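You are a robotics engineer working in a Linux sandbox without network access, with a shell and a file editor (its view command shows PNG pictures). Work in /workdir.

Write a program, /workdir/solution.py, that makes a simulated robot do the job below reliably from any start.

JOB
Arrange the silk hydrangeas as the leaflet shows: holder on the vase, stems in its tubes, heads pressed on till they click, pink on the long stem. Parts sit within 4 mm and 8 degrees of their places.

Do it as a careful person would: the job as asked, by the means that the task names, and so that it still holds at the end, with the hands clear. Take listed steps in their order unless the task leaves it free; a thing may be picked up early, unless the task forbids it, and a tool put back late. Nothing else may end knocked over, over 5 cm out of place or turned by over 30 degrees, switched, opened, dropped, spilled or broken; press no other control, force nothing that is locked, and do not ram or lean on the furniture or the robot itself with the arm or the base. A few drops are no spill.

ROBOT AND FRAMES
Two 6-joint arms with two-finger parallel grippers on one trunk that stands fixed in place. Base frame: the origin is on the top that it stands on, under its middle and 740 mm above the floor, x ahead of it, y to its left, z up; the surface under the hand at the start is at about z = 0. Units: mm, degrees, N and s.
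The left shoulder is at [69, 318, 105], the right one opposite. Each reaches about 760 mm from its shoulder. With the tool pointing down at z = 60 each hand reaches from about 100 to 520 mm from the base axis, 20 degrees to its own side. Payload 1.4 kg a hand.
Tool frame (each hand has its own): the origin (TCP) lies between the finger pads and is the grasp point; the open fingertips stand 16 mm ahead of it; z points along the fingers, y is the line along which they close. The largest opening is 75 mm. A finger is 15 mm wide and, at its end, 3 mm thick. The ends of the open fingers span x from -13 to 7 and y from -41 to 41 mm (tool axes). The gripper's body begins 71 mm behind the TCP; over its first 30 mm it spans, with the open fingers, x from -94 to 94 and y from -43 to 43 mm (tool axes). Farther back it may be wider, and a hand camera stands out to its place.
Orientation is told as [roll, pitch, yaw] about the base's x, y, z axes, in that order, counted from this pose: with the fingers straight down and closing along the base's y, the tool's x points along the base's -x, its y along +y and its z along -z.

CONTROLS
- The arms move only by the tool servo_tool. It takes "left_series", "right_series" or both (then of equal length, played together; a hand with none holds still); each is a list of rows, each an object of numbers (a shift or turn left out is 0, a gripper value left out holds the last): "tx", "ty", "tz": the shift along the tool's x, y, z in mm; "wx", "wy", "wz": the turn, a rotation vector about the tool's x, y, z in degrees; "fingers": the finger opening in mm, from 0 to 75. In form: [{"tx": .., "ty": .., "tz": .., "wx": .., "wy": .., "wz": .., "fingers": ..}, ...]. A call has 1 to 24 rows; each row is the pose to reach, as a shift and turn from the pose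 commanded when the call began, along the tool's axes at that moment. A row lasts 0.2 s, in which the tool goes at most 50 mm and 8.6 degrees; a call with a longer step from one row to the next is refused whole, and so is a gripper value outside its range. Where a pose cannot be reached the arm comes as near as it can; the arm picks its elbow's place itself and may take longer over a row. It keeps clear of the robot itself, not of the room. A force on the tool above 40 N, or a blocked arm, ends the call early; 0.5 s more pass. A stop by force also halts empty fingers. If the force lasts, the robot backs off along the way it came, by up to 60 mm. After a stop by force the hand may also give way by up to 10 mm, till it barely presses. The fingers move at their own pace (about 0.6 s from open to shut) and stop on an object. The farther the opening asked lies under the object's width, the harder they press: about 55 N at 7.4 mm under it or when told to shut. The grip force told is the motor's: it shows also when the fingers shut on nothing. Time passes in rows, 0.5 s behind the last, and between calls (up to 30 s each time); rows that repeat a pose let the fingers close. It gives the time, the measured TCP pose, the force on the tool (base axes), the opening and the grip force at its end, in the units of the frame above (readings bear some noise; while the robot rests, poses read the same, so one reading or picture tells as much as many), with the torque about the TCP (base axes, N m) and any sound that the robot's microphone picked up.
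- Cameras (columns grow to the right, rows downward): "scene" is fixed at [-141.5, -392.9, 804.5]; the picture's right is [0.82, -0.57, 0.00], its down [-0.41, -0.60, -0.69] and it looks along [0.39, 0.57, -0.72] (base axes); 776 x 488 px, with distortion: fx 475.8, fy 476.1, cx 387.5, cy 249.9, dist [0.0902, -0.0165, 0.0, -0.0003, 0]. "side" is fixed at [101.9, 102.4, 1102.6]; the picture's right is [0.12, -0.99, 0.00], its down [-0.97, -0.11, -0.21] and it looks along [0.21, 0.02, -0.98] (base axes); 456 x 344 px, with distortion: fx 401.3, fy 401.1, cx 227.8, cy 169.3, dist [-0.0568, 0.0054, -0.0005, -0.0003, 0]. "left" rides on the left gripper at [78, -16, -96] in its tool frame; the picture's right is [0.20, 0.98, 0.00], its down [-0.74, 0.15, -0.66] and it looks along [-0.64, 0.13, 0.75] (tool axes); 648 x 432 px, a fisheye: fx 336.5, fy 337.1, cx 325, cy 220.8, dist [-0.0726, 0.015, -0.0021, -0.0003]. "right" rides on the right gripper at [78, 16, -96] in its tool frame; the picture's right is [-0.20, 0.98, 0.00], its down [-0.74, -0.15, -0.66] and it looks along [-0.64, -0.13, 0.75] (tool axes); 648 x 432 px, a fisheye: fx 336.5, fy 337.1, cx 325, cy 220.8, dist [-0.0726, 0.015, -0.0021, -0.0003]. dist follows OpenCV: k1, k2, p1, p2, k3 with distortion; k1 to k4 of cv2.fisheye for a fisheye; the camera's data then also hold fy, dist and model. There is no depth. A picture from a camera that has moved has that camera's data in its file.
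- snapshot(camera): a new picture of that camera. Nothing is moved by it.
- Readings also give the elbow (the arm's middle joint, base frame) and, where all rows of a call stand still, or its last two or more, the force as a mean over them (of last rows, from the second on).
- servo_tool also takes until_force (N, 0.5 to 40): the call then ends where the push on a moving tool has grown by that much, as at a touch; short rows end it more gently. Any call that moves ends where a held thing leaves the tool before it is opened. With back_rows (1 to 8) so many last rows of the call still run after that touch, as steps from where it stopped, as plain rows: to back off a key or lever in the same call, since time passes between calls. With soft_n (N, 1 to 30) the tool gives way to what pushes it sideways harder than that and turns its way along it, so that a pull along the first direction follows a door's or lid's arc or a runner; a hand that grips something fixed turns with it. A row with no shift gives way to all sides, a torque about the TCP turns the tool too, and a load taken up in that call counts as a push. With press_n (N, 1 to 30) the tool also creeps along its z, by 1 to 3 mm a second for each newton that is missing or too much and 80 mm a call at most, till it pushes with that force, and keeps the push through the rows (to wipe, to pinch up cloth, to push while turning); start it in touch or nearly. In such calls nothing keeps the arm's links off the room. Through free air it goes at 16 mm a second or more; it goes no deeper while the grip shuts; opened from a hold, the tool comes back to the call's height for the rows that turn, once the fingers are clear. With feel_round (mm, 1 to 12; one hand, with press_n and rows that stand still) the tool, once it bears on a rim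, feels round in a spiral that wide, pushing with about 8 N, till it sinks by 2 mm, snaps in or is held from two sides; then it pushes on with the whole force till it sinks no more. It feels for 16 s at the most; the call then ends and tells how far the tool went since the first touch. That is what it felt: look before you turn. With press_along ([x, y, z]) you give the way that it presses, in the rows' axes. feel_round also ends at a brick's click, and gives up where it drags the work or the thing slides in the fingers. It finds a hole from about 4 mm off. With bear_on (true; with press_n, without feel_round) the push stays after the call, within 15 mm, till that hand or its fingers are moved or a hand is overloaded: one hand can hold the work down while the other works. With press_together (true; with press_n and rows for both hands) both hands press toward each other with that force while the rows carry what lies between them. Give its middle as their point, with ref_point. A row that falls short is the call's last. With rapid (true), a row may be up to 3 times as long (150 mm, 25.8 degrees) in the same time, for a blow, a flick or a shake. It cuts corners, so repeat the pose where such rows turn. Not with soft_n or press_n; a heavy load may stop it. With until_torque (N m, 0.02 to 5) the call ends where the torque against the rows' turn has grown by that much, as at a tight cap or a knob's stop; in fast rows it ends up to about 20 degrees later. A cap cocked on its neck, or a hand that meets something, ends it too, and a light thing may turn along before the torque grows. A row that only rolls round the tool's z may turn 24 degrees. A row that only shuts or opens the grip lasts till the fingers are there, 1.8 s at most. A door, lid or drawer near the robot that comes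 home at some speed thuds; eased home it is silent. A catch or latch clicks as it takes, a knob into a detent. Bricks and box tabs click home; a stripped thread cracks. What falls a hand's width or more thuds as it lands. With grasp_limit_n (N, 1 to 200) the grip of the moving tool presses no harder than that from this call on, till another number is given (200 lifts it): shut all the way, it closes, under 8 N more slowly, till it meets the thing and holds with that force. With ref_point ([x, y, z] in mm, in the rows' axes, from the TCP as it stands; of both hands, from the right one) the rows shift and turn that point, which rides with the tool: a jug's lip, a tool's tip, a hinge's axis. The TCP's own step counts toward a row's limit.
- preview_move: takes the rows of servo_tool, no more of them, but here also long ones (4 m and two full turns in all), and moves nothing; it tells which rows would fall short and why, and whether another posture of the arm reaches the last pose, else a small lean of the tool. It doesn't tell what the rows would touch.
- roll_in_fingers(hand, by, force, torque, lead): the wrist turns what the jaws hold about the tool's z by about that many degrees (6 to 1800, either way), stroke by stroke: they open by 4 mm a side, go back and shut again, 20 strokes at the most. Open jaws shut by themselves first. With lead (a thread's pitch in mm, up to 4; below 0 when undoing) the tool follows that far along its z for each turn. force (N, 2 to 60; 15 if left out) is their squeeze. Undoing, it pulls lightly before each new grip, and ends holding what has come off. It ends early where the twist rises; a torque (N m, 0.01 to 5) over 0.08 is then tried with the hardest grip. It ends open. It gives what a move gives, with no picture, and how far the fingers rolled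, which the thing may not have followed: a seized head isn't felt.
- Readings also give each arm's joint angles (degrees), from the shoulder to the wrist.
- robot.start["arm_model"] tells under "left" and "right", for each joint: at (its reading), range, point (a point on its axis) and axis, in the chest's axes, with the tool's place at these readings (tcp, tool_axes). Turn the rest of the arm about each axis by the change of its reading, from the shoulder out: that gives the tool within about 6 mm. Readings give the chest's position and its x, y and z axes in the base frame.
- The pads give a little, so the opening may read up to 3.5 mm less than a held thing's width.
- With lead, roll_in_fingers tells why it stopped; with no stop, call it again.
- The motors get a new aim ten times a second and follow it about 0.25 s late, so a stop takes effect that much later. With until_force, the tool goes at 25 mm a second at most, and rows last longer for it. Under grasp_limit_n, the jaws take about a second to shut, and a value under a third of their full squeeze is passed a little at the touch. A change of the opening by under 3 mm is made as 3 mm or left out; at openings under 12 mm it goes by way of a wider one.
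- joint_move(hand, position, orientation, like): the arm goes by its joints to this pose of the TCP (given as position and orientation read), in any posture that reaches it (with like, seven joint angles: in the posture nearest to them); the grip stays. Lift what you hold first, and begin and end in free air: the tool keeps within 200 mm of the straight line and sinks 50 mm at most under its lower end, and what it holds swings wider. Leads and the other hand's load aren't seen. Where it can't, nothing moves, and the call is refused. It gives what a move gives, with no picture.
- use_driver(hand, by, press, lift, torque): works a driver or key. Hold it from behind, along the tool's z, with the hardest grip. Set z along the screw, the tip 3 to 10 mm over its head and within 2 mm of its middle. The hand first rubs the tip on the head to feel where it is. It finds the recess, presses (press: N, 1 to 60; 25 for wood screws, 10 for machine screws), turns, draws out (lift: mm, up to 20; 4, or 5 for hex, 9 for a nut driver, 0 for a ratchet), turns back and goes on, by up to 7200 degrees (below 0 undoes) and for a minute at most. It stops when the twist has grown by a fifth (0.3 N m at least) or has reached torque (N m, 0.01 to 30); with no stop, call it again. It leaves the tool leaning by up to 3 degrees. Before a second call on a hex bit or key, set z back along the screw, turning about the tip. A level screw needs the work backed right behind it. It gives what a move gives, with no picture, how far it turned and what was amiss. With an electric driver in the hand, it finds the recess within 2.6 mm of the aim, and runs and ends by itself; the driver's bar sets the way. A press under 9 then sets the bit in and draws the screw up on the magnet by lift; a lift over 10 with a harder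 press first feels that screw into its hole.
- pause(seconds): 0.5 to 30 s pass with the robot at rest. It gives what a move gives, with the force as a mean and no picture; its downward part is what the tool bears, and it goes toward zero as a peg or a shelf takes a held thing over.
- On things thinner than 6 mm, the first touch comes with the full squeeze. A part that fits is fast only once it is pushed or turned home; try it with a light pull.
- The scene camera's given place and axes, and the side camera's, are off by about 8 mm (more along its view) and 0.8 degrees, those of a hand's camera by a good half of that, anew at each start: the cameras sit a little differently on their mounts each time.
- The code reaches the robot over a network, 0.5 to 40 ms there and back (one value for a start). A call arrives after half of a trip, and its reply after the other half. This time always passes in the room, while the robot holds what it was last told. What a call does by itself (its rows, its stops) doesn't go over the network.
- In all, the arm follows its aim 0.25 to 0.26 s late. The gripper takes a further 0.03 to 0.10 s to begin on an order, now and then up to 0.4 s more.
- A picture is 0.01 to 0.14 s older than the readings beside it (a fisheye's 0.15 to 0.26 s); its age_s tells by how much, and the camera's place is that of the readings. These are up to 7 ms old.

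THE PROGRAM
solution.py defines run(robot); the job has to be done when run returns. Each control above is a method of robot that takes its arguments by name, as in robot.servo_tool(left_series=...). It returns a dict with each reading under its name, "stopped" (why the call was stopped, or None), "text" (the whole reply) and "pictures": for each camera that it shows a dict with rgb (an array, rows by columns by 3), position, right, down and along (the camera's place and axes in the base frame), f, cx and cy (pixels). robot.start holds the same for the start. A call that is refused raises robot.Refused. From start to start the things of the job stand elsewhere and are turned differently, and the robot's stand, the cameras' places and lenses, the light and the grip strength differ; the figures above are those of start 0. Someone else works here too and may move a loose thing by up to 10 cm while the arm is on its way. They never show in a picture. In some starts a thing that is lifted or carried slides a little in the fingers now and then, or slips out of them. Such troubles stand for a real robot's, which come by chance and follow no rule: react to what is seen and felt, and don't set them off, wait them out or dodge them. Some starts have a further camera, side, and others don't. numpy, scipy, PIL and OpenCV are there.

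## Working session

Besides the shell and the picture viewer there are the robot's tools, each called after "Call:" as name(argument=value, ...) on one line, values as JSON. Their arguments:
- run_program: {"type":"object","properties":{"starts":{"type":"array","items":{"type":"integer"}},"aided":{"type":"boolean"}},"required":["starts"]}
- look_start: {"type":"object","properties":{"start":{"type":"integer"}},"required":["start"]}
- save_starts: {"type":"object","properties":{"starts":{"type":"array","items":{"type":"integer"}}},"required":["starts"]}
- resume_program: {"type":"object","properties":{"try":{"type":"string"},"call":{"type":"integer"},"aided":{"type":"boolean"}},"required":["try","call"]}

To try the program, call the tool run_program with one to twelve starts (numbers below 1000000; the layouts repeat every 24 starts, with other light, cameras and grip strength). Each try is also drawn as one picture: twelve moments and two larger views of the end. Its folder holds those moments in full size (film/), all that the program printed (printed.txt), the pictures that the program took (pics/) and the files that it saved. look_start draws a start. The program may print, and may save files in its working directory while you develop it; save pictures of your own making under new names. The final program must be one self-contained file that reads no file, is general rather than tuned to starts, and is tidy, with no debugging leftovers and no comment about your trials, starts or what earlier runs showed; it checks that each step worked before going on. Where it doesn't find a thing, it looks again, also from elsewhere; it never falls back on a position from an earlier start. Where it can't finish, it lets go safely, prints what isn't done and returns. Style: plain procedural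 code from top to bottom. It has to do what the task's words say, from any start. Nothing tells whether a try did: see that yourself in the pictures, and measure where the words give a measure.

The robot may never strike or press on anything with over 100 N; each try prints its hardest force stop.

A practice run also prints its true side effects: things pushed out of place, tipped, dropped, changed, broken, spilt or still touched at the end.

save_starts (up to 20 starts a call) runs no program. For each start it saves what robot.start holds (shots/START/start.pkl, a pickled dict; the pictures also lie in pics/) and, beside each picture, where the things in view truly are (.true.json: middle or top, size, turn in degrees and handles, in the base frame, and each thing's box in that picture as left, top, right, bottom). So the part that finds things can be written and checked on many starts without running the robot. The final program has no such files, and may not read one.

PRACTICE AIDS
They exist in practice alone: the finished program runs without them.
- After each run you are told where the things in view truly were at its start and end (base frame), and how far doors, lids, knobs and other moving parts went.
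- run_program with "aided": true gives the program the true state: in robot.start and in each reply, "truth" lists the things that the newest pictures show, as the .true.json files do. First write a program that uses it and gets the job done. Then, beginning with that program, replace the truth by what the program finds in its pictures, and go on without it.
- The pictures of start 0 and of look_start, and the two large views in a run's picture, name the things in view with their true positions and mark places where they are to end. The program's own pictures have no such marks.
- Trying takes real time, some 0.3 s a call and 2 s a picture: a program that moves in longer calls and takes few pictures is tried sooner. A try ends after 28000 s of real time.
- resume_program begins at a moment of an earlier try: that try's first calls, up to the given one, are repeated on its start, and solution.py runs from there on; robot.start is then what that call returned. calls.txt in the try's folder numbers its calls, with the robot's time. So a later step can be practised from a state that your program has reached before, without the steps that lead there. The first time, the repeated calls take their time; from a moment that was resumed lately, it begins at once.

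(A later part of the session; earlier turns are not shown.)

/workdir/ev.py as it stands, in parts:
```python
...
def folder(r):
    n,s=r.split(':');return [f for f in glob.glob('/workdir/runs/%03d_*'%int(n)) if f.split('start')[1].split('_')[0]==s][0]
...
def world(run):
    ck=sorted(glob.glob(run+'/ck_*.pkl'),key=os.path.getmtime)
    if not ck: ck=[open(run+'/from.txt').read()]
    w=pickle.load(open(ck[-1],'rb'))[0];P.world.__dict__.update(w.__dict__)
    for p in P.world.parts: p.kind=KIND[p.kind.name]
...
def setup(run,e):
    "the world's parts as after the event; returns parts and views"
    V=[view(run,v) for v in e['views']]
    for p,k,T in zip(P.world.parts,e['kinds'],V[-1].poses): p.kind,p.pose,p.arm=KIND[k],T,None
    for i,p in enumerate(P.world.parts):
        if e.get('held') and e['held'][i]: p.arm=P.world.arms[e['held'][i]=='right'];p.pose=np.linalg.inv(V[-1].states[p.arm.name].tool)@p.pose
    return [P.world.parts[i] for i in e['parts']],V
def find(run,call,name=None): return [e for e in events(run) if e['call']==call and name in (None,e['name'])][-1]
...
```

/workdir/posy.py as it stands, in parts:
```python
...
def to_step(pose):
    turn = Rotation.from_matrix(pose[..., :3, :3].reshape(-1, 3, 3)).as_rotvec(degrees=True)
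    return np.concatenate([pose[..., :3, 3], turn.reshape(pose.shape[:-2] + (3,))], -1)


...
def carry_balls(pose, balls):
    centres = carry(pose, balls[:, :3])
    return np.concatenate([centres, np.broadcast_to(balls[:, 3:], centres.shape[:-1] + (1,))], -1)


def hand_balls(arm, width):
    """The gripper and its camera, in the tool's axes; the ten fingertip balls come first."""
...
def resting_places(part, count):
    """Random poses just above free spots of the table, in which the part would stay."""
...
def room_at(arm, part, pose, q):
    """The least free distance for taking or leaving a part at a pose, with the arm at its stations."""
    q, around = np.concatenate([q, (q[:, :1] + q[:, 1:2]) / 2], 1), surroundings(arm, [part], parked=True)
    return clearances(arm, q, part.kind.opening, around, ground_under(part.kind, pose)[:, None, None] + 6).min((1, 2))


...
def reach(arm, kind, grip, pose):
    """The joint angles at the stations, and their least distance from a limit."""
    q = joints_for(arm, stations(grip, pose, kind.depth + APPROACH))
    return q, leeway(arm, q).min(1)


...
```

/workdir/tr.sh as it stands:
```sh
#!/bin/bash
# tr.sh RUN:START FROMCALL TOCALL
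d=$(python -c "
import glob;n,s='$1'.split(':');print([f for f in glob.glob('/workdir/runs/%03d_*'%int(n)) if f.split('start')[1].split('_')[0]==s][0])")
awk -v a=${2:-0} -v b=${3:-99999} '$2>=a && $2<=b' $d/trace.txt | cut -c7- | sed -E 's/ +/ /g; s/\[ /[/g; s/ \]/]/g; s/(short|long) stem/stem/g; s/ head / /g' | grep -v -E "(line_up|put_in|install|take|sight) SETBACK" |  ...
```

```bash
cd /workdir; ./tr.sh 26:38 600 760 200 | head -70; echo ------; ./tr.sh 26:36 1430 1700 200 | head -110
```

```text
 603 hold left width 22.4
 604 confirm <stem 7> [v591l v596l v604l] 1 -> True (fit 0.78 cov 0.97) (fit 0.78 cov 0.99) => [198.5 352.3 4.3] az -83 tilt 49.6 moved [0.5 -0.5 0.3 -0. 0. -0.2] 
 611 creep left -> [0.3 0.6 0.2 -0.5 -0.1 0.3] F [2. 3.8 0.7] 
 612 hold left width 5.2
 612 lift <stem 7>
 621 creep left 6 2 -> [0.2 0.3 -0.2 -0.1 -0.1 -0.1] F [-0.9 -3.5 -3.5] 
 622 confirm <stem 7> [v622l] 1.50 -> True (fit 0.67 cov 0.93) => [199.2 353.5 57.7] az -83 tilt 50.7 moved [-1.9 0.5 0.2 0.8 1.2 -2.6] 
 622 choose <stem 7> None 2.00 
 622 stopover <stem 7>
 622 stopover -> plan(left cost 1.7 grip [-64.7 -0.7 18.1 139.1 6.2 110.4]) (3s)
 622 lay_down <stem 7> plan(left cost 1.7 grip [-64.7 -0.7 18.1 139.1 6.2 110.4])
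 624 DROP 7 [280.2 447.2 203.5]
 625 !! None | heard: thud
 625 hold left width 74.9
 626 hold left width 0.0
 626 lay_down SETBACK dropped on purpose
 627 lose <stem 7> 
 628 locate_vase
 634 confirm <holder 1> [v631l v634l] 8 -> True (fit 0.76 cov 0.95) => [351.1 168.6 79.4] az -25 tilt 1.1 moved [-1. 0. 0.1 0.2 0.1 -0.] 
 634 locate <stem 7>
 642 search <stem 7> [v637l v642l] [280.4 448.9 204.5] -> 0.67 [349.6 380. 54.7] az -174 tilt 117.0 
 650 confirm <stem 7> [v645l v650l] -> True (fit 0.74 cov 0.98) => [349.6 379.4 55.7] az -176 tilt 118.3 moved [-0.6 -0.9 -0.5 -1.3 1.1 -5.4] 
 650 misfit <stem 7> -> [202.9 11.5 110.7 26.] 
 650 misfit <stem 7> -> [202.9 11.5 110.7 26.] 
 650 plan_for <stem 7>
 650 choose <stem 7> (3s)
 650 stopover <stem 7> inf
 650 stopover -> plan(left cost 7.9 grip [-74.8 0. 18.6 100.1 49.3 92.7]) (10s)
 650 plan_for -> plan(left cost 7.9 grip [-74.8 0. 18.6 100.1 49.3 92.7]) (12s)
 650 take <stem 7> plan(left cost 7.9 grip [-74.8 0. 18.6 100.1 49.3 92.7])
 655 hold left width 22.0
 656 confirm <stem 7> [v645l v650l v656l] 1 -> True (fit 0.74 cov 0.97) (fit 0.77 cov 0.99) => [349.8 379.3 55.8] az -176 tilt 118.2 moved [-0.2 -0. -0.1 0. 0. -0.6] 
 665 creep left -> [-0.5 0.6 -0.4 -1.2 1.2 0.3] F [0. -1.2 2.3] 
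 666 hold left width 4.9
 666 lift <stem 7>
 675 creep left 6 2 -> [0.1 -0.4 0.1 -0.6 0.8 0.4] F [0.9 0.1 -3.] 
 676 confirm <stem 7> [v676l] 1.50 -> True (fit 0.61 cov 0.86) => [349.6 378.5 106.9] az -177 tilt 118.1 moved [-0.9 1. 0.5 0.6 0.9 0.5] 
 676 choose <stem 7> None 2.00 
 676 stopover <stem 7>
 678 locate_vase
 688 confirm <holder 1> [v683r v688r] 8 -> True (fit 0.67 cov 0.95) => [351.3 168.6 78.] az 35 tilt 0.5 moved [-0.2 -0.2 -1.4 -0.1 0.9 -0.8] 
 688 choose <stem 7> None 2.00 
 688 stopover <stem 7>
 690 locate_vase
 698 confirm <holder 1> [v693r v698r] 8 -> True (fit 0.70 cov 0.96) => [351.5 168.6 78.4] az 19 tilt 0.3 moved [-0. -0.2 0.3 -0.1 -0.1 -0.2] 
 698 choose <stem 7> None 2.00 
 698 stopover <stem 7>
 700 locate_vase
 708 confirm <holder 1> [v703r v708r] 8 -> True (fit 0.73 cov 0.95) => [351.3 168.4 78.] az 8 tilt 0.6 moved [-0.1 0.3 -0.4 0.2 -0.2 0.6] 
 708 choose <stem 7> None 2.00 
 708 stopover <stem 7>
 710 locate_vase
 718 confirm <holder 1> [v713r v718r] 8 -> True (fit 0.67 cov 0.96) => [351.5 169.4 79.2] az -10 tilt 0.5 moved [0.7 -0.7 1.3 -0.2 -0.1 -0.2] 
 718 choose <stem 7> None 2.00 
 718 stopover <stem 7>
 720 locate_vase
 730 confirm <holder 1> [v725r v730r] 8 -> True (fit 0.72 cov 0.95) => [350.8 169.1 78.7] az -7 tilt 0.7 moved [0.1 0.8 -0.5 0.2 -0.1 1.] 
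 730 choose <stem 7> None 2.00 
 730 stopover <stem 7>
 732 locate_vase
 740 confirm <holder 1> [v735r v740r] 8 -> True (fit 0.62 cov 0.94) => [350.7 168. 78.6] az -2 tilt 0.8 moved [-0.9 0.7 -0.2 0.1 -0. 1.1] 
 740 choose <stem 7> None 2.00 
 740 stopover <stem 7>
 742 locate_vase
 750 confirm <holder 1> [v745r v750r] 8 -> True (fit 0.57 cov 0.95) => [351.3 168.9 78.5] az 8 tilt 1.0 moved [0.5 -1. -0. 0.2 0.1 -2.7] 
 750 choose <stem 7> None 2.00 
 750 stopover <stem 7>
 752 locate_vase
------
1435 creep left 6 2 -> [-0.5 0.7 0.4 -0.9 -0.3 0.2] F [-1.6 2.6 -4.] 
1436 confirm <white 3> [v1436l] 1.50 -> True (fit 0.80 cov 0.81) => [405.2 -211.5 53.3] az 31 tilt 1.5 moved [-2.1 -0.1 1.2 0.1 1.6 -0.] 
1436 choose <white 3> None 2.00 -> plan(left cost 0.8 grip [30.4 6.2 28.9 -34.4 -129.9 25.6]) 
1436 put_in <white 3> plan(left cost 0.8 grip [30.4 6.2 28.9 -34.4 -129.9 25.6])
1438 DROP 3 [444.5 -124.5 205.6]
1439 hold left width 75.0
1440 hold left width 0.0
1441 lose <white 3> 
1442 locate_vase
1452 confirm <holder 1> [v1447l v1452r] 8 -> True (fit 0.74 cov 0.94) => [352.5 176.8 80.] az 6 tilt 1.0 moved [1. -2.1 0.8 0. 0.7 -0.3] 
1452 locate <white 3>
1458 search <white 3> [v1455r v1458r] [443.9 -125. 204.1] -> 0.15 [498.6 -42.4 25.5] az 0 tilt 0.0 
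1464 search <white 3> [v1455r v1458r v1461l v1464r] [443.9 -125. 204.1] -> -9 none 
1470 search <white 3> [..] [443.9 -125. 204.1] -> 0.07 [501.8 -45. 20.3] az 0 tilt 0.0 
1478 search <white 3> [..] None -> 0.50 [603.6 -383.8 -14.5] az 129 tilt 16.1 
1484 confirm <white 3> [v1481r v1484r] -> True (fit 0.40 cov 0.88) => [598.1 -366.9 -14.9] az -121 tilt 15.2 moved [4.5 -16.7 4.2 -25.6 -1.4 -2.3] 
1484 plan_for <white 3>
1484 choose <white 3> -> plan(right cost 3.0 grip [38.1 -15.1 13.2 89.7 -89.3 -85.]) 
1484 plan_for -> plan(right cost 3.0 grip [38.1 -15.1 13.2 89.7 -89.3 -85.]) 
1484 take <white 3> plan(right cost 3.0 grip [38.1 -15.1 13.2 89.7 -89.3 -85.])
1493 hold right width 75.0
1494 confirm <white 3> [v1481r v1484r v1494r] 1 -> True (fit 0.40 cov 0.83) (fit 0.36 cov 0.86) => [597.9 -368.8 -15.5] az -131 tilt 16.2 moved [0.4 2. -0.1 1. 2.8 -0.] 
1505 creep right -> [-0.9 3.2 -1.6 0.4 -0.5 0.6] F [1.1 2. 2.7] 
1505 draw_back right 75
1506 hold right width 74.7
1511 creep right 15 3 -> [0.1 -1.6 -0.5 0.5 0.4 -3.1] F [4.3 0.4 -1.8] 
1513 locate_vase
1521 confirm <holder 1> [v1518l v1521l] 8 -> True (fit 0.62 cov 0.94) => [351.2 176.2 80.] az 15 tilt 0.8 moved [-0.1 1.5 0. -0.2 0.2 -0.1] 
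1521 locate <white 3>
1522 hold right width 0.0
1530 confirm <white 3> [v1525r v1530r] -> True (fit 0.42 cov 0.88) => [604.3 -377.9 -15.8] az 148 tilt 8.6 moved [-6.1 9.3 0.5 16.6 -3.7 0.] 
1530 plan_for <white 3>
1530 choose <white 3> -> plan(right cost 4.5 grip [23.4 -32.8 16.3 -117.5 44.7 71.9]) 
1530 plan_for -> plan(right cost 4.5 grip [23.4 -32.8 16.3 -117.5 44.7 71.9]) 
1530 take <white 3> plan(right cost 4.5 grip [23.4 -32.8 16.3 -117.5 44.7 71.9])
1537 hold right width 74.7
1538 confirm <white 3> [v1525r v1530r v1538r] 1 -> True (fit 0.42 cov 0.67) (fit 0.44 cov 0.81) => [604.1 -377.4 -16.1] az 152 tilt 7.1 moved [0.2 -0.6 -0.3 -1.2 -1. -0.] 
1551 creep right -> [-3.3 3.6 -0.5 -1.1 -1. -1.1] F [-1.6 0.9 1.8] 
1551 draw_back right 75
1552 hold right width 74.7
1557 creep right 15 3 -> [2.2 -1.3 -0.7 0.6 0.7 0.3] F [5.3 -2.9 -3.3] 
1559 locate_vase
1560 hold right width 0.0
1572 confirm <holder 1> [v1567r v1572r] 8 -> True (fit 0.63 cov 0.95) => [351.9 174.8 78.5] az 8 tilt 0.9 moved [-1.6 -0.1 -1.5 0.1 -0.1 -0.5] 
1572 locate <white 3>
1582 confirm <white 3> [v1577r v1582r] -> True (fit 0.49 cov 0.84) => [603. -377.2 -11.9] az 147 tilt 6.2 moved [0.6 0.1 4.3 0. -1.1 0.] 
1582 plan_for <white 3>
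1582 choose <white 3> -> plan(right cost 3.9 grip [27.4 -28.8 17.4 -119.1 -11.1 49.9]) 
1582 plan_for -> plan(right cost 3.9 grip [27.4 -28.8 17.4 -119.1 -11.1 49.9]) 
1582 take <white 3> plan(right cost 3.9 grip [27.4 -28.8 17.4 -119.1 -11.1 49.9])
1587 hold right width 74.7
1588 confirm <white 3> [v1577r v1582r v1588r] 1 -> True (fit 0.49 cov 0.80) (fit 0.49 cov 0.86) => [613.9 -372.7 -11.5] az 180 tilt 22.5 moved [-11. -4.4 -0.3 -3. 17.4 0.6] 
1599 creep right -> [-16.5 5. -22.1 1.5 4.7 2.2] F [0.7 -9.2 11.1] 
1599 draw_back right 75
1600 hold right width 74.7
1608 creep right 15 3 -> [0.2 0.4 -0.6 2.8 -0.6 -0.1] F [-1.4 2.2 -1.2] 
1610 locate_vase
1614 hold right width 0.0
1619 confirm <holder 1> [v1613l v1619r] 8 -> True (fit 0.62 cov 0.95) => [352.9 175.4 78.7] az 9 tilt 0.4 moved [0.2 -1.2 0.2 -0.4 0.1 -0.] 
1619 locate <white 3>
1629 confirm <white 3> [v1624r v1629r] -> True (fit 0.47 cov 0.88) => [610.7 -375.5 -13.3] az 171 tilt 20.3 moved [3.7 2.7 -0.4 3.1 -2.5 0.1] 
1629 plan_for <white 3>
1629 choose <white 3> 
1629 stopover <white 3> inf
1629 stopover -> plan(right cost 3.9 grip [28.6 0.9 32.6 -123.6 -84.7 48.8]) 
1629 plan_for -> plan(right cost 3.9 grip [28.6 0.9 32.6 -123.6 -84.7 48.8]) (2s)
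1629 take <white 3> plan(right cost 3.9 grip [28.6 0.9 32.6 -123.6 -84.7 48.8])
1636 hold right width 74.7
1637 confirm <white 3> [v1624r v1629r v1637r] 1 -> True (fit 0.47 cov 0.87) (fit 0.40 cov 0.86) => [609.4 -375.6 -9.7] az 170 tilt 20.6 moved [0.1 0.3 3.9 0.2 0.2 -0.] 
1649 creep right -> [0.3 0.6 1. -0.5 -0.7 -0.4] F [-3.7 0.2 -0.1] 
1650 hold right width 55.2
1650 lift <white 3>
1657 creep right 6 2 -> [1.2 0.8 -1. 0.5 -0.8 -0.1] F [3.9 -1. -1.1] 
1658 confirm <white 3> [v1658r] 1.50 -> True (fit 0.40 cov 0.86) => [614.3 -362.9 19.7] az -169 tilt 31.1 moved [-16.4 -11.5 -4.6 -9. 11.5 0.8] 
1658 choose <white 3> None 2.00 
1658 stopover <white 3>
1658 stopover -> plan(right cost 1.3 grip [19.8 -10.5 46.1 -130.3 -84.5 30.3]) 
1658 lay_down <white 3> plan(right cost 1.3 grip [19.8 -10.5 46.1 -130.3 -84.5 30.3])
1665 confirm <white 3> [v1665r] 1.50 -> True (fit 0.36 cov 0.78) => [439.5 -351.9 47.1] az -116 tilt 64.2 moved [0.5 0.5 0.1 -0.4 -1.1 -0.] 
1671 creep right -> [0.6 -0.9 -0.3 -0.5 0.2 -0.7] F [-1.7 0.8 1.3] 
1671 draw_back right 75
1672 hold right width 75.0
1677 creep right 15 3 -> [-0.7 -1.1 1. -0.7 -0.2 0.7] F [-0.1 0.6 -2.2] 
1679 misfit <white 3> -> [491.6 341. 78.2 0.] 
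1679 locate <white 3>
1680 hold right width 0.0
1688 confirm <white 3> [v1683r v1688r] -> True (fit 0.38 cov 0.83) => [435.2 -364.9 -5.3] az -100 tilt 40.5 moved [-8.3 -25.3 -0.6 -17. 19.1 2.4] 
1688 plan_for <white 3>
1688 choose <white 3> -> plan(right cost 2.3 grip [40.8 7. 11.7 -83.8 -83.2 73.5]) 
1688 plan_for -> plan(right cost 2.3 grip [40.8 7. 11.7 -83.8 -83.2 73.5]) 
1688 take <white 3> plan(right cost 2.3 grip [40.8 7. 11.7 -83.8 -83.2 73.5])
1691 hold right width 75.0
1692 confirm <white 3> [v1683r v1688r v1692r] 1 -> True (fit 0.38 cov 0.77) (fit 0.42 cov 0.90) => [434.9 -367. -4.2] az -90 tilt 39.4 moved [-0.2 -0.9 2.2 0.5 6.8 -0.] 
1699 creep right -> [0.4 0. -1.4 0.9 0.1 1.2] F [-3.6 1.4 1.1] 
1700 hold right width 55.5
1700 lift <white 3>
```

```bash
cd /workdir; ./tr.sh 26:36 1700 2200 200 | head -90; python ev.py 70 e4 26:36@1484,1530,1637,1688
```

```text
1700 hold right width 55.5
1700 lift <white 3>
1706 creep right 6 2 -> [0.5 0.9 0.6 -0.1 -0.9 2.1] F [1.5 -0.1 -2.3] 
1707 confirm <white 3> [v1707r] 1.50 -> True (fit 0.27 cov 0.83) => [429.1 -361.6 35.1] az -79 tilt 50.6 moved [-4.6 8.6 1.3 12.2 7.2 -0.8] 
1707 choose <white 3> None 2.00 -> plan(right cost 1.1 grip [42.7 -0.9 4.4 -79. -67.8 72.5]) 
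1707 put_in <white 3> plan(right cost 1.1 grip [42.7 -0.9 4.4 -79. -67.8 72.5])
1713 line_up <white 3> .
1713 sight <white 3> False
1726 confirm <white 3> [v1718l v1725l v1726r] 4 -> True (fit 0.30 cov 0.75) => [330. 206.7 227.8] az 81 tilt 41.9 moved [-11.6 16.9 7.4 23.2 13.4 -2.6] 
1726 confirm <white 3> [v1718l v1725l v1726r] 12 -> True (fit 0.36 cov 0.66) => [318.4 211.2 227.] az 61 tilt 45.4 moved [9.7 7.9 1.1 12. -7.8 0.9] 
1726 confirm <stem 5> [v1718l v1725l v1726r] 4 -> True (fit 0.75 cov 0.97) => [346.6 187.2 94.3] az 109 tilt 20.1 moved [0.5 0.8 0.2 0.1 0.3 -2.] 
1726 measure [<white 3> <stem 5>] [v1718l v1725l v1726r] 1.50 [315. 211.2 226.] az 57 tilt 46.2 moved [2.2 2. -1.8 2.3 -2. -0.] fit 0.39 ; [346.5 187.5 95.5] az 110 tilt 20.2 moved [-0.1 0.1 1.3 -0.4 
1726 choose <white 3> None [0.] 0.50 
1727 creep right 6 2 -> [0.3 0.4 -2.4 -0.1 -0.1 -0.] F [-1.1 -3. -0.2] 
1729 locate_vase
1737 confirm <holder 1> [v1734l v1737l] 8 -> True (fit 0.71 cov 0.93) => [349.5 173.9 79.8] az 15 tilt 1.3 moved [-0. 3.8 1.1 0.8 -0.1 0.2] 
1737 choose <white 3> None 2.00 -> plan(right cost 4.3 grip [36.1 -3.5 -22.4 -49.3 -39.7 78.5]) 
1737 put_in <white 3> plan(right cost 4.3 grip [36.1 -3.5 -22.4 -49.3 -39.7 78.5])
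1743 line_up <white 3> .
1743 sight <white 3> False
1752 confirm <white 3> [v1748l v1751l v1752r] 4 -> False (fit 0.41 cov 0.53) => [331.8 232.2 193.6] az 102 tilt 24.6 moved [0. -0. 0. -0. 0. -0.] 
1752 confirm <white 3> [v1748l v1751l v1752r] 12 -> False (fit 0.49 cov 0.60) => [331.8 232.2 193.6] az 102 tilt 24.6 moved [0. -0. 0. -0. 0. -0.] 
1753 creep right 6 2 -> [-0.5 -0.1 -0.6 0. 0. -0.] F [-0.8 2.4 -1.1] 
1755 locate_vase
1765 confirm <holder 1> [v1758l v1765l] 8 -> True (fit 0.70 cov 0.93) => [351.4 174.7 79.1] az 29 tilt 0.8 moved [0. -2.1 -0.7 -0.4 0.3 0.] 
1765 choose <white 3> None 2.00 -> plan(right cost 4.0 grip [36.1 -3.5 -22.4 -49.3 -39.7 78.5]) 
1765 put_in <white 3> plan(right cost 4.0 grip [36.1 -3.5 -22.4 -49.3 -39.7 78.5])
1769 line_up <white 3> .
1769 sight <white 3> False
1778 confirm <white 3> [v1772l v1777l v1778r] 4 -> False (fit 0.44 cov 0.57) => [332.5 229.7 198.] az 102 tilt 22.2 moved [0. -0. 0. -0. 0. -0.] 
1778 confirm <white 3> [v1772l v1777l v1778r] 12 -> True (fit 0.30 cov 0.61) => [334.2 230.6 197.8] az 105 tilt 21.1 moved [-1. -1.7 -0. -1.6 0.1 0.] 
1779 creep right 6 2 -> [-0.2 0. 0.4 0. 0.2 -0.1] F [0.6 2.5 -1.7] 
1781 locate_vase
1793 confirm <holder 1> [v1788l v1793l] 8 -> True (fit 0.59 cov 0.90) => [350.4 176.3 79.3] az -18 tilt 1.3 moved [1.8 0.3 0.2 0.2 -0.9 -0.1] 
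1793 choose <white 3> None 2.00 -> plan(right cost 3.2 grip [37. -4.6 -21. -50.6 -40.8 78.1]) 
1793 put_in <white 3> plan(right cost 3.2 grip [37. -4.6 -21. -50.6 -40.8 78.1])
1799 line_up <white 3> .
1799 sight <white 3> False
1806 confirm <white 3> [v1802l v1805l v1806r] 4 -> False (fit 0.45 cov 0.54) => [334.8 228.4 201.4] az 106 tilt 21.4 moved [0. -0. -0. 0. 0. 0.] 
1806 confirm <white 3> [v1802l v1805l v1806r] 12 -> True (fit 0.37 cov 0.73) => [317.2 254.6 198.6] az 176 tilt 12.7 moved [28. -12.2 8.3 -20.2 -4.2 -0.8] 
1806 confirm <stem 5> [v1802l v1805l v1806r] 4 -> True (fit 0.83 cov 0.98) => [345.8 186.2 94.8] az 110 tilt 20.2 moved [-0.7 1.1 -1. 0.1 0. 0.6] 
1806 measure [<white 3> <stem 5>] [v1802l v1805l v1806r] 1.50 [317.5 253.8 199.] az 176 tilt 15.1 moved [-0.7 0.5 0.3 -1.2 2. 0.] fit 0.26 ; [345.9 186.2 94.9] az 110 tilt 20.3 moved [-0. -0.1 0.1 -0.
1806 choose <white 3> None [0.] 0.50 
1807 creep right 6 2 -> [-0.6 -0.2 0.3 -0.2 -0. -0.2] F [1.4 2.3 0.] 
1809 locate_vase
1817 confirm <holder 1> [v1814l v1817l] 8 -> True (fit 0.76 cov 0.89) => [350.4 175.7 80.] az -5 tilt 0.7 moved [-0.5 0.2 0.7 -0.4 0.5 0.5] 
1817 choose <white 3> None 2.00 -> plan(right cost 1.5 grip [38.5 23.6 -8.5 -65.3 -58.6 71.6]) 
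1817 put_in <white 3> plan(right cost 1.5 grip [38.5 23.6 -8.5 -65.3 -58.6 71.6])
1823 line_up <white 3> .
1823 sight <white 3> False
1834 confirm <white 3> [v1828l v1833l v1834r] 4 -> False (fit 0.19 cov 0.50) => [333.9 222.4 210.1] az 109 tilt 20.3 moved [0. 0. -0. 0. 0. 0.] 
1834 confirm <white 3> [v1828l v1833l v1834r] 12 -> False (fit 0.14 cov 0.60) => [333.9 222.4 210.1] az 109 tilt 20.3 moved [0. 0. -0. 0. 0. 0.] 
1835 creep right 6 2 -> [-0.2 -0.1 0.6 0.1 0.1 -0.] F [-0.8 -6.5 -0.3] 
1837 locate_vase
1843 confirm <holder 1> [v1840l v1843l] 8 -> True (fit 0.77 cov 0.86) => [350.4 175.7 79.8] az -23 tilt 1.5 moved [-0. 0. -0.2 0.5 -0.8 -0.1] 
1843 choose <white 3> None 2.00 -> plan(right cost 1.5 grip [38.5 23.6 -8.5 -65.3 -58.6 71.6]) 
1843 put_in <white 3> plan(right cost 1.5 grip [38.5 23.6 -8.5 -65.3 -58.6 71.6])
1849 line_up <white 3> .
1849 sight <white 3> False
1856 confirm <white 3> [v1852l v1855l v1856r] 4 -> False (fit 0.21 cov 0.44) => [334.3 223. 210.] az 109 tilt 20.3 moved [0. 0. -0. 0. 0. 0.] 
1856 confirm <white 3> [v1852l v1855l v1856r] 12 -> False (fit 0.37 cov 0.47) => [334.3 223. 210.] az 109 tilt 20.3 moved [0. 0. -0. 0. 0. 0.] 
1857 creep right 6 2 -> [-0.7 -0.5 1.1 -0.4 -0.5 -0.2] F [0.2 -0.5 0.7] 
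1859 locate_vase
1867 confirm <holder 1> [v1862l v1867l] 8 -> True (fit 0.65 cov 0.88) => [350.4 175.6 80.2] az -13 tilt 1.1 moved [-0.1 -0. 0.4 -0.1 0.4 0.9] 
1867 choose <white 3> None 2.00 -> plan(right cost 1.5 grip [38.5 23.6 -8.5 -65.3 -58.6 71.6]) 
1867 put_in <white 3> plan(right cost 1.5 grip [38.5 23.6 -8.5 -65.3 -58.6 71.6])
1873 line_up <white 3> .
1873 sight <white 3> False
1882 confirm <white 3> [v1876l v1881l v1882r] 4 -> False (fit 0.41 cov 0.51) => [334.2 223.3 211.] az 110 tilt 19.8 moved [0. 0. -0. 0. 0. 0.] 
1882 confirm <white 3> [v1876l v1881l v1882r] 12 -> False (fit 0.42 cov 0.53) => [334.2 223.3 211.] az 110 tilt 19.8 moved [0. 0. -0. 0. 0. 0.] 
1883 creep right 6 2 -> [-0.6 -0.5 0.3 -0.2 -0.3 -0.1] F [-0.2 -0.9 0.3] 
1885 locate_vase
1890 find_way left [22.4 3.9 133.8 42.9 55.6 -31.7] NO WAY (2s)
1890 find_way left [20. 11.6 116.1 63.2 50.5 35.3] NO WAY (2s)
1895 confirm <holder 1> [v1890l v1895l] 8 -> True (fit 0.74 cov 0.91) => [350.9 176. 80.1] az -25 tilt 0.9 moved [0.2 -0.7 -0.1 -0.3 0. 0.4] 
1895 choose <white 3> None 2.00 -> plan(right cost 1.5 grip [38.5 23.6 -8.5 -65.3 -58.6 71.6]) 
1895 put_in <white 3> plan(right cost 1.5 grip [38.5 23.6 -8.5 -65.3 -58.6 71.6])
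1901 line_up <white 3> .
1901 sight <white 3> False
1908 confirm <white 3> [v1904l v1907l v1908r] 4 -> False (fit 0.32 cov 0.51) => [334.6 223.5 210.6] az 110 tilt 19.7 moved [0. 0. -0. 0. 0. 0.] 
1908 confirm <white 3> [v1904l v1907l v1908r] 12 -> False (fit 0.32 cov 0.51) => [334.6 223.5 210.6] az 110 tilt 19.7 moved [0. 0. -0. 0. 0. 0.] 
1909 creep right 6 2 -> [-0.1 0.2 0.2 -0.1 -0.2 -0.1] F [-0.6 -2.9 -0.2] 
1911 locate_vase
1917 confirm <holder 1> [v1914l v1917l] 8 -> True (fit 0.76 cov 0.80) => [351.1 176. 80.1] az -23 tilt 0.7 moved [-0.1 -0.2 -0. -0.2 0.2 -0.2] 
1917 choose <white 3> None 2.00 -> plan(right cost 1.5 grip [38.5 23.6 -8.5 -65.3 -58.6 71.6]) 
1917 put_in <white 3> plan(right cost 1.5 grip [38.5 23.6 -8.5 -65.3 -58.6 71.6])
1923 line_up <white 3> .
1923 sight <white 3> False
1930 confirm <white 3> [v1926l v1929l v1930r] 4 -> True (fit 0.15 cov 0.61) => [286.3 215.1 221.8] az 78 tilt 28.4 moved [4. 48. 12. 15.1 4.8 0.8] 
1930 confirm <white 3> [v1926l v1929l v1930r] 12 -> False (fit 0.13 cov 0.58) => [286.3 215.1 221.8] az 78 tilt 28.4 moved [-0. 0. 0. -0. -0. 0.] 
```

View /workdir/tmp/a.png

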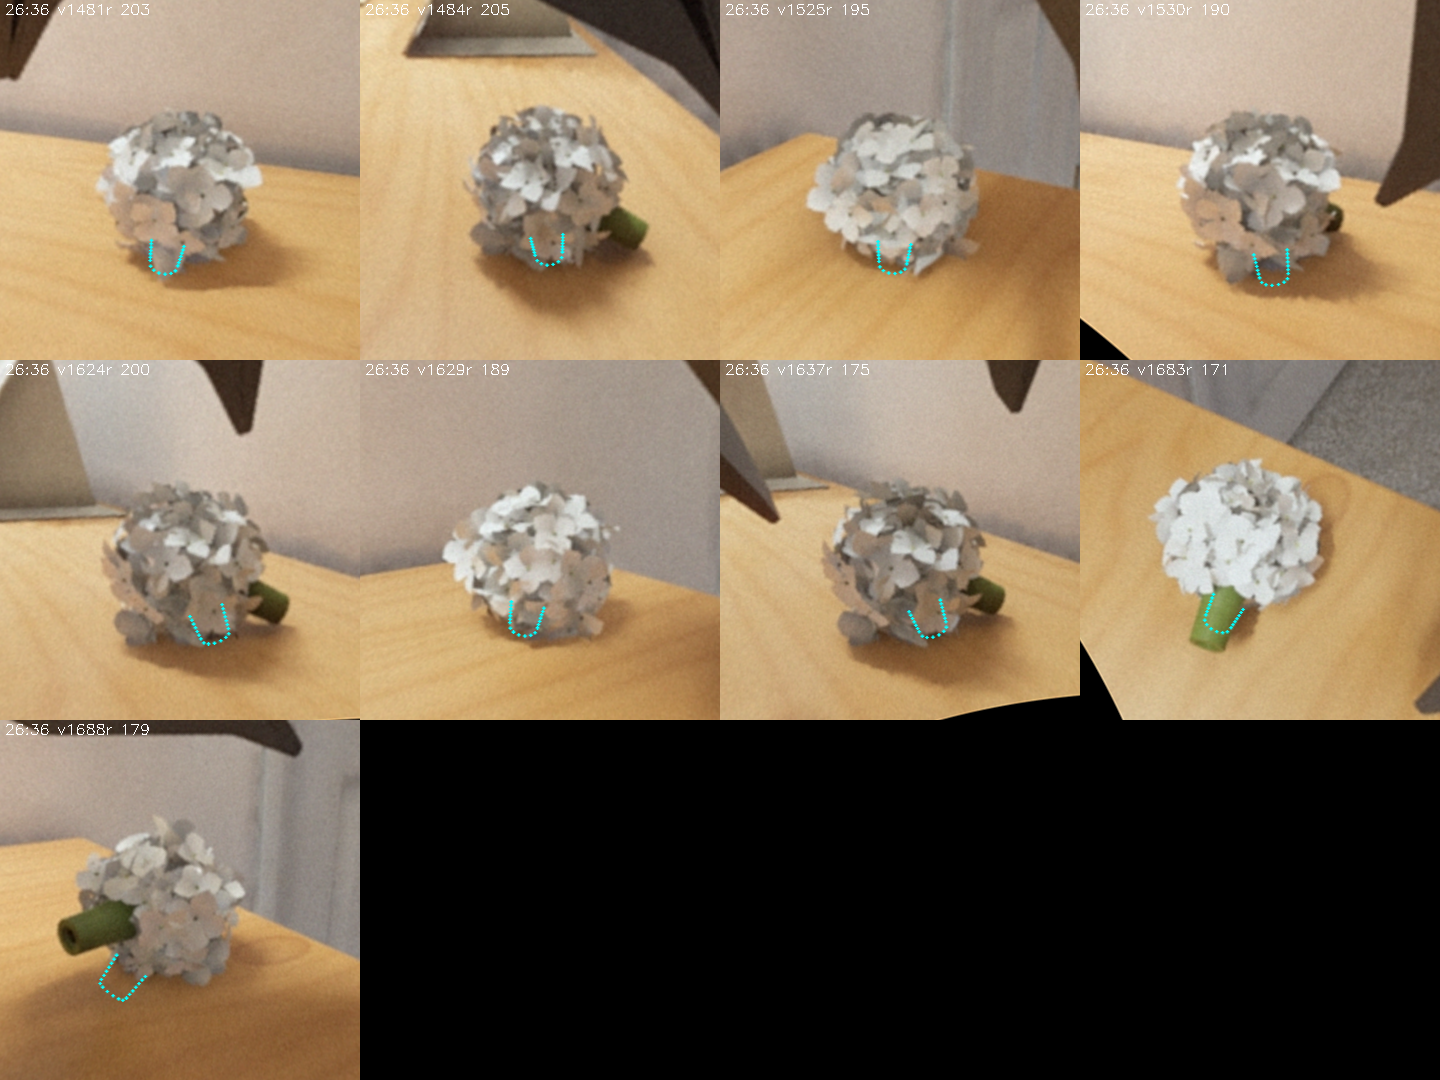

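```bash
cd /workdir; cat > t41.py <<'E'
"why no stopover for a held part"
import sys,ev,numpy as np,posy as P,pickle,time
np.set_printoptions(precision=1,suppress=True,linewidth=200)
run=ev.folder('26:38');ev.world(run);e=ev.find(run,676);parts,V=ev.setup(run,e);part=parts[0]
arm=part.arm;print(P.to_step(part.pose))
for k in range(3):
    goals,costs=P.resting_places(part,5000)
    q,free=P.reach(arm,part.kind,np.broadcast_to(part.pose,goals.shape),goals)
    ok=free>3;print('reach',ok.sum())
    room=P.room_at(arm,part,goals[ok],q[ok]);print(np.sort(room)[::-1][:10])
    k=np.argmax(room);T=goals[ok][k]@np.linalg.inv(part.pose);print(T)
    b=P.carry_balls(T,P.hand_balls(arm,part.kind.opening));print((b[:,2]-b[:,3]))
E
python t41.py; ./tr.sh 26:43 0 9999 170 | grep -B6 -A3 SETBACK | head -120
```

```text
[-75.4  -0.2  16.7  99.6  48.   95.2]
reach 564
[1.4 1.4 1.4 1.4 1.4 1.4 1.4 1.4 1.4 1.4]
[[ -0.2  -0.7   0.6 441. ]
 [ -0.8  -0.3  -0.6 503.3]
 [  0.6  -0.6  -0.5  66.6]
 [  0.    0.    0.    1. ]]
[ 47.4  62.2  51.5  66.2  44.8  60.4  49.2  64.8  53.6  69.1  44.7  61.4  50.3  67.   56.2  72.9  42.7  62.7  50.2  70.2  57.7  77.7  39.3  64.   49.2  74.   59.2  84.   17.4  44.5  32.4  59.5  47.4
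  74.5  62.4  89.4  54.9  39.   23.2  76.2  60.3  44.4  97.4  81.5  65.6  61.7  81.2 124.3 135.6 146.9 158.2 159.5]
reach 557
[1.4 1.4 1.4 1.4 1.4 1.4 1.4 1.4 1.4 1.4]
[[  0.4  -0.3   0.9 198.4]
 [ -0.7  -0.7   0.1 502.6]
 [  0.6  -0.6  -0.5  66.6]
 [  0.    0.    0.    1. ]]
[ 47.4  62.2  51.5  66.2  44.8  60.4  49.2  64.8  53.6  69.1  44.7  61.4  50.3  67.   56.2  72.9  42.7  62.7  50.2  70.2  57.7  77.7  39.3  64.   49.2  74.   59.2  84.   17.4  44.5  32.4  59.5  47.4
  74.5  62.4  89.4  54.9  39.   23.2  76.2  60.3  44.4  97.4  81.5  65.6  61.7  81.2 124.3 135.6 146.9 158.2 159.5]
reach 554
[1.4 1.4 1.4 1.4 1.4 1.4 1.4 1.4 1.4 1.4]
[[  0.4  -0.3   0.9 204.2]
 [ -0.7  -0.7   0.1 438.9]
 [  0.6  -0.6  -0.5  66.6]
 [  0.    0.    0.    1. ]]
[ 47.4  62.2  51.5  66.2  44.8  60.4  49.2  64.8  53.6  69.1  44.7  61.4  50.3  67.   56.2  72.9  42.7  62.7  50.2  70.2  57.7  77.7  39.3  64.   49.2  74.   59.2  84.   17.4  44.5  32.4  59.5  47.4
  74.5  62.4  89.4  54.9  39.   23.2  76.2  60.3  44.4  97.4  81.5  65.6  61.7  81.2 124.3 135.6 146.9 158.2 159.5]
```

```bash
cd /workdir; grep -n SETBACK runs/026_start43/trace.txt | cut -c1-120; cat runs/026_start43/printed.txt | head -30
```

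```text
220:  876  599       line_up SETBACK the short stem does not line up
222:  888  609     put_in SETBACK the short stem does not line up
424: 1504 1031     take SETBACK the white head has moved
457: 1785 1202     take SETBACK the fingers missed the white head
469: 1843 1235     take SETBACK the white head has moved
480: 1894 1266     take SETBACK the white head has moved
491: 1967 1305     take SETBACK the white head has moved
/workdir/runs/026_start43
Trying again: the short stem does not line up.
Trying again: the white head has moved.
Trying again: the fingers missed the white head.
Trying again: the white head has moved.
Trying again: the white head has moved.
Trying again: the white head has moved.
The posy is finished.
calls 1683 pics 289 real 3736 robot 3439 cpu 229 mem 418
```

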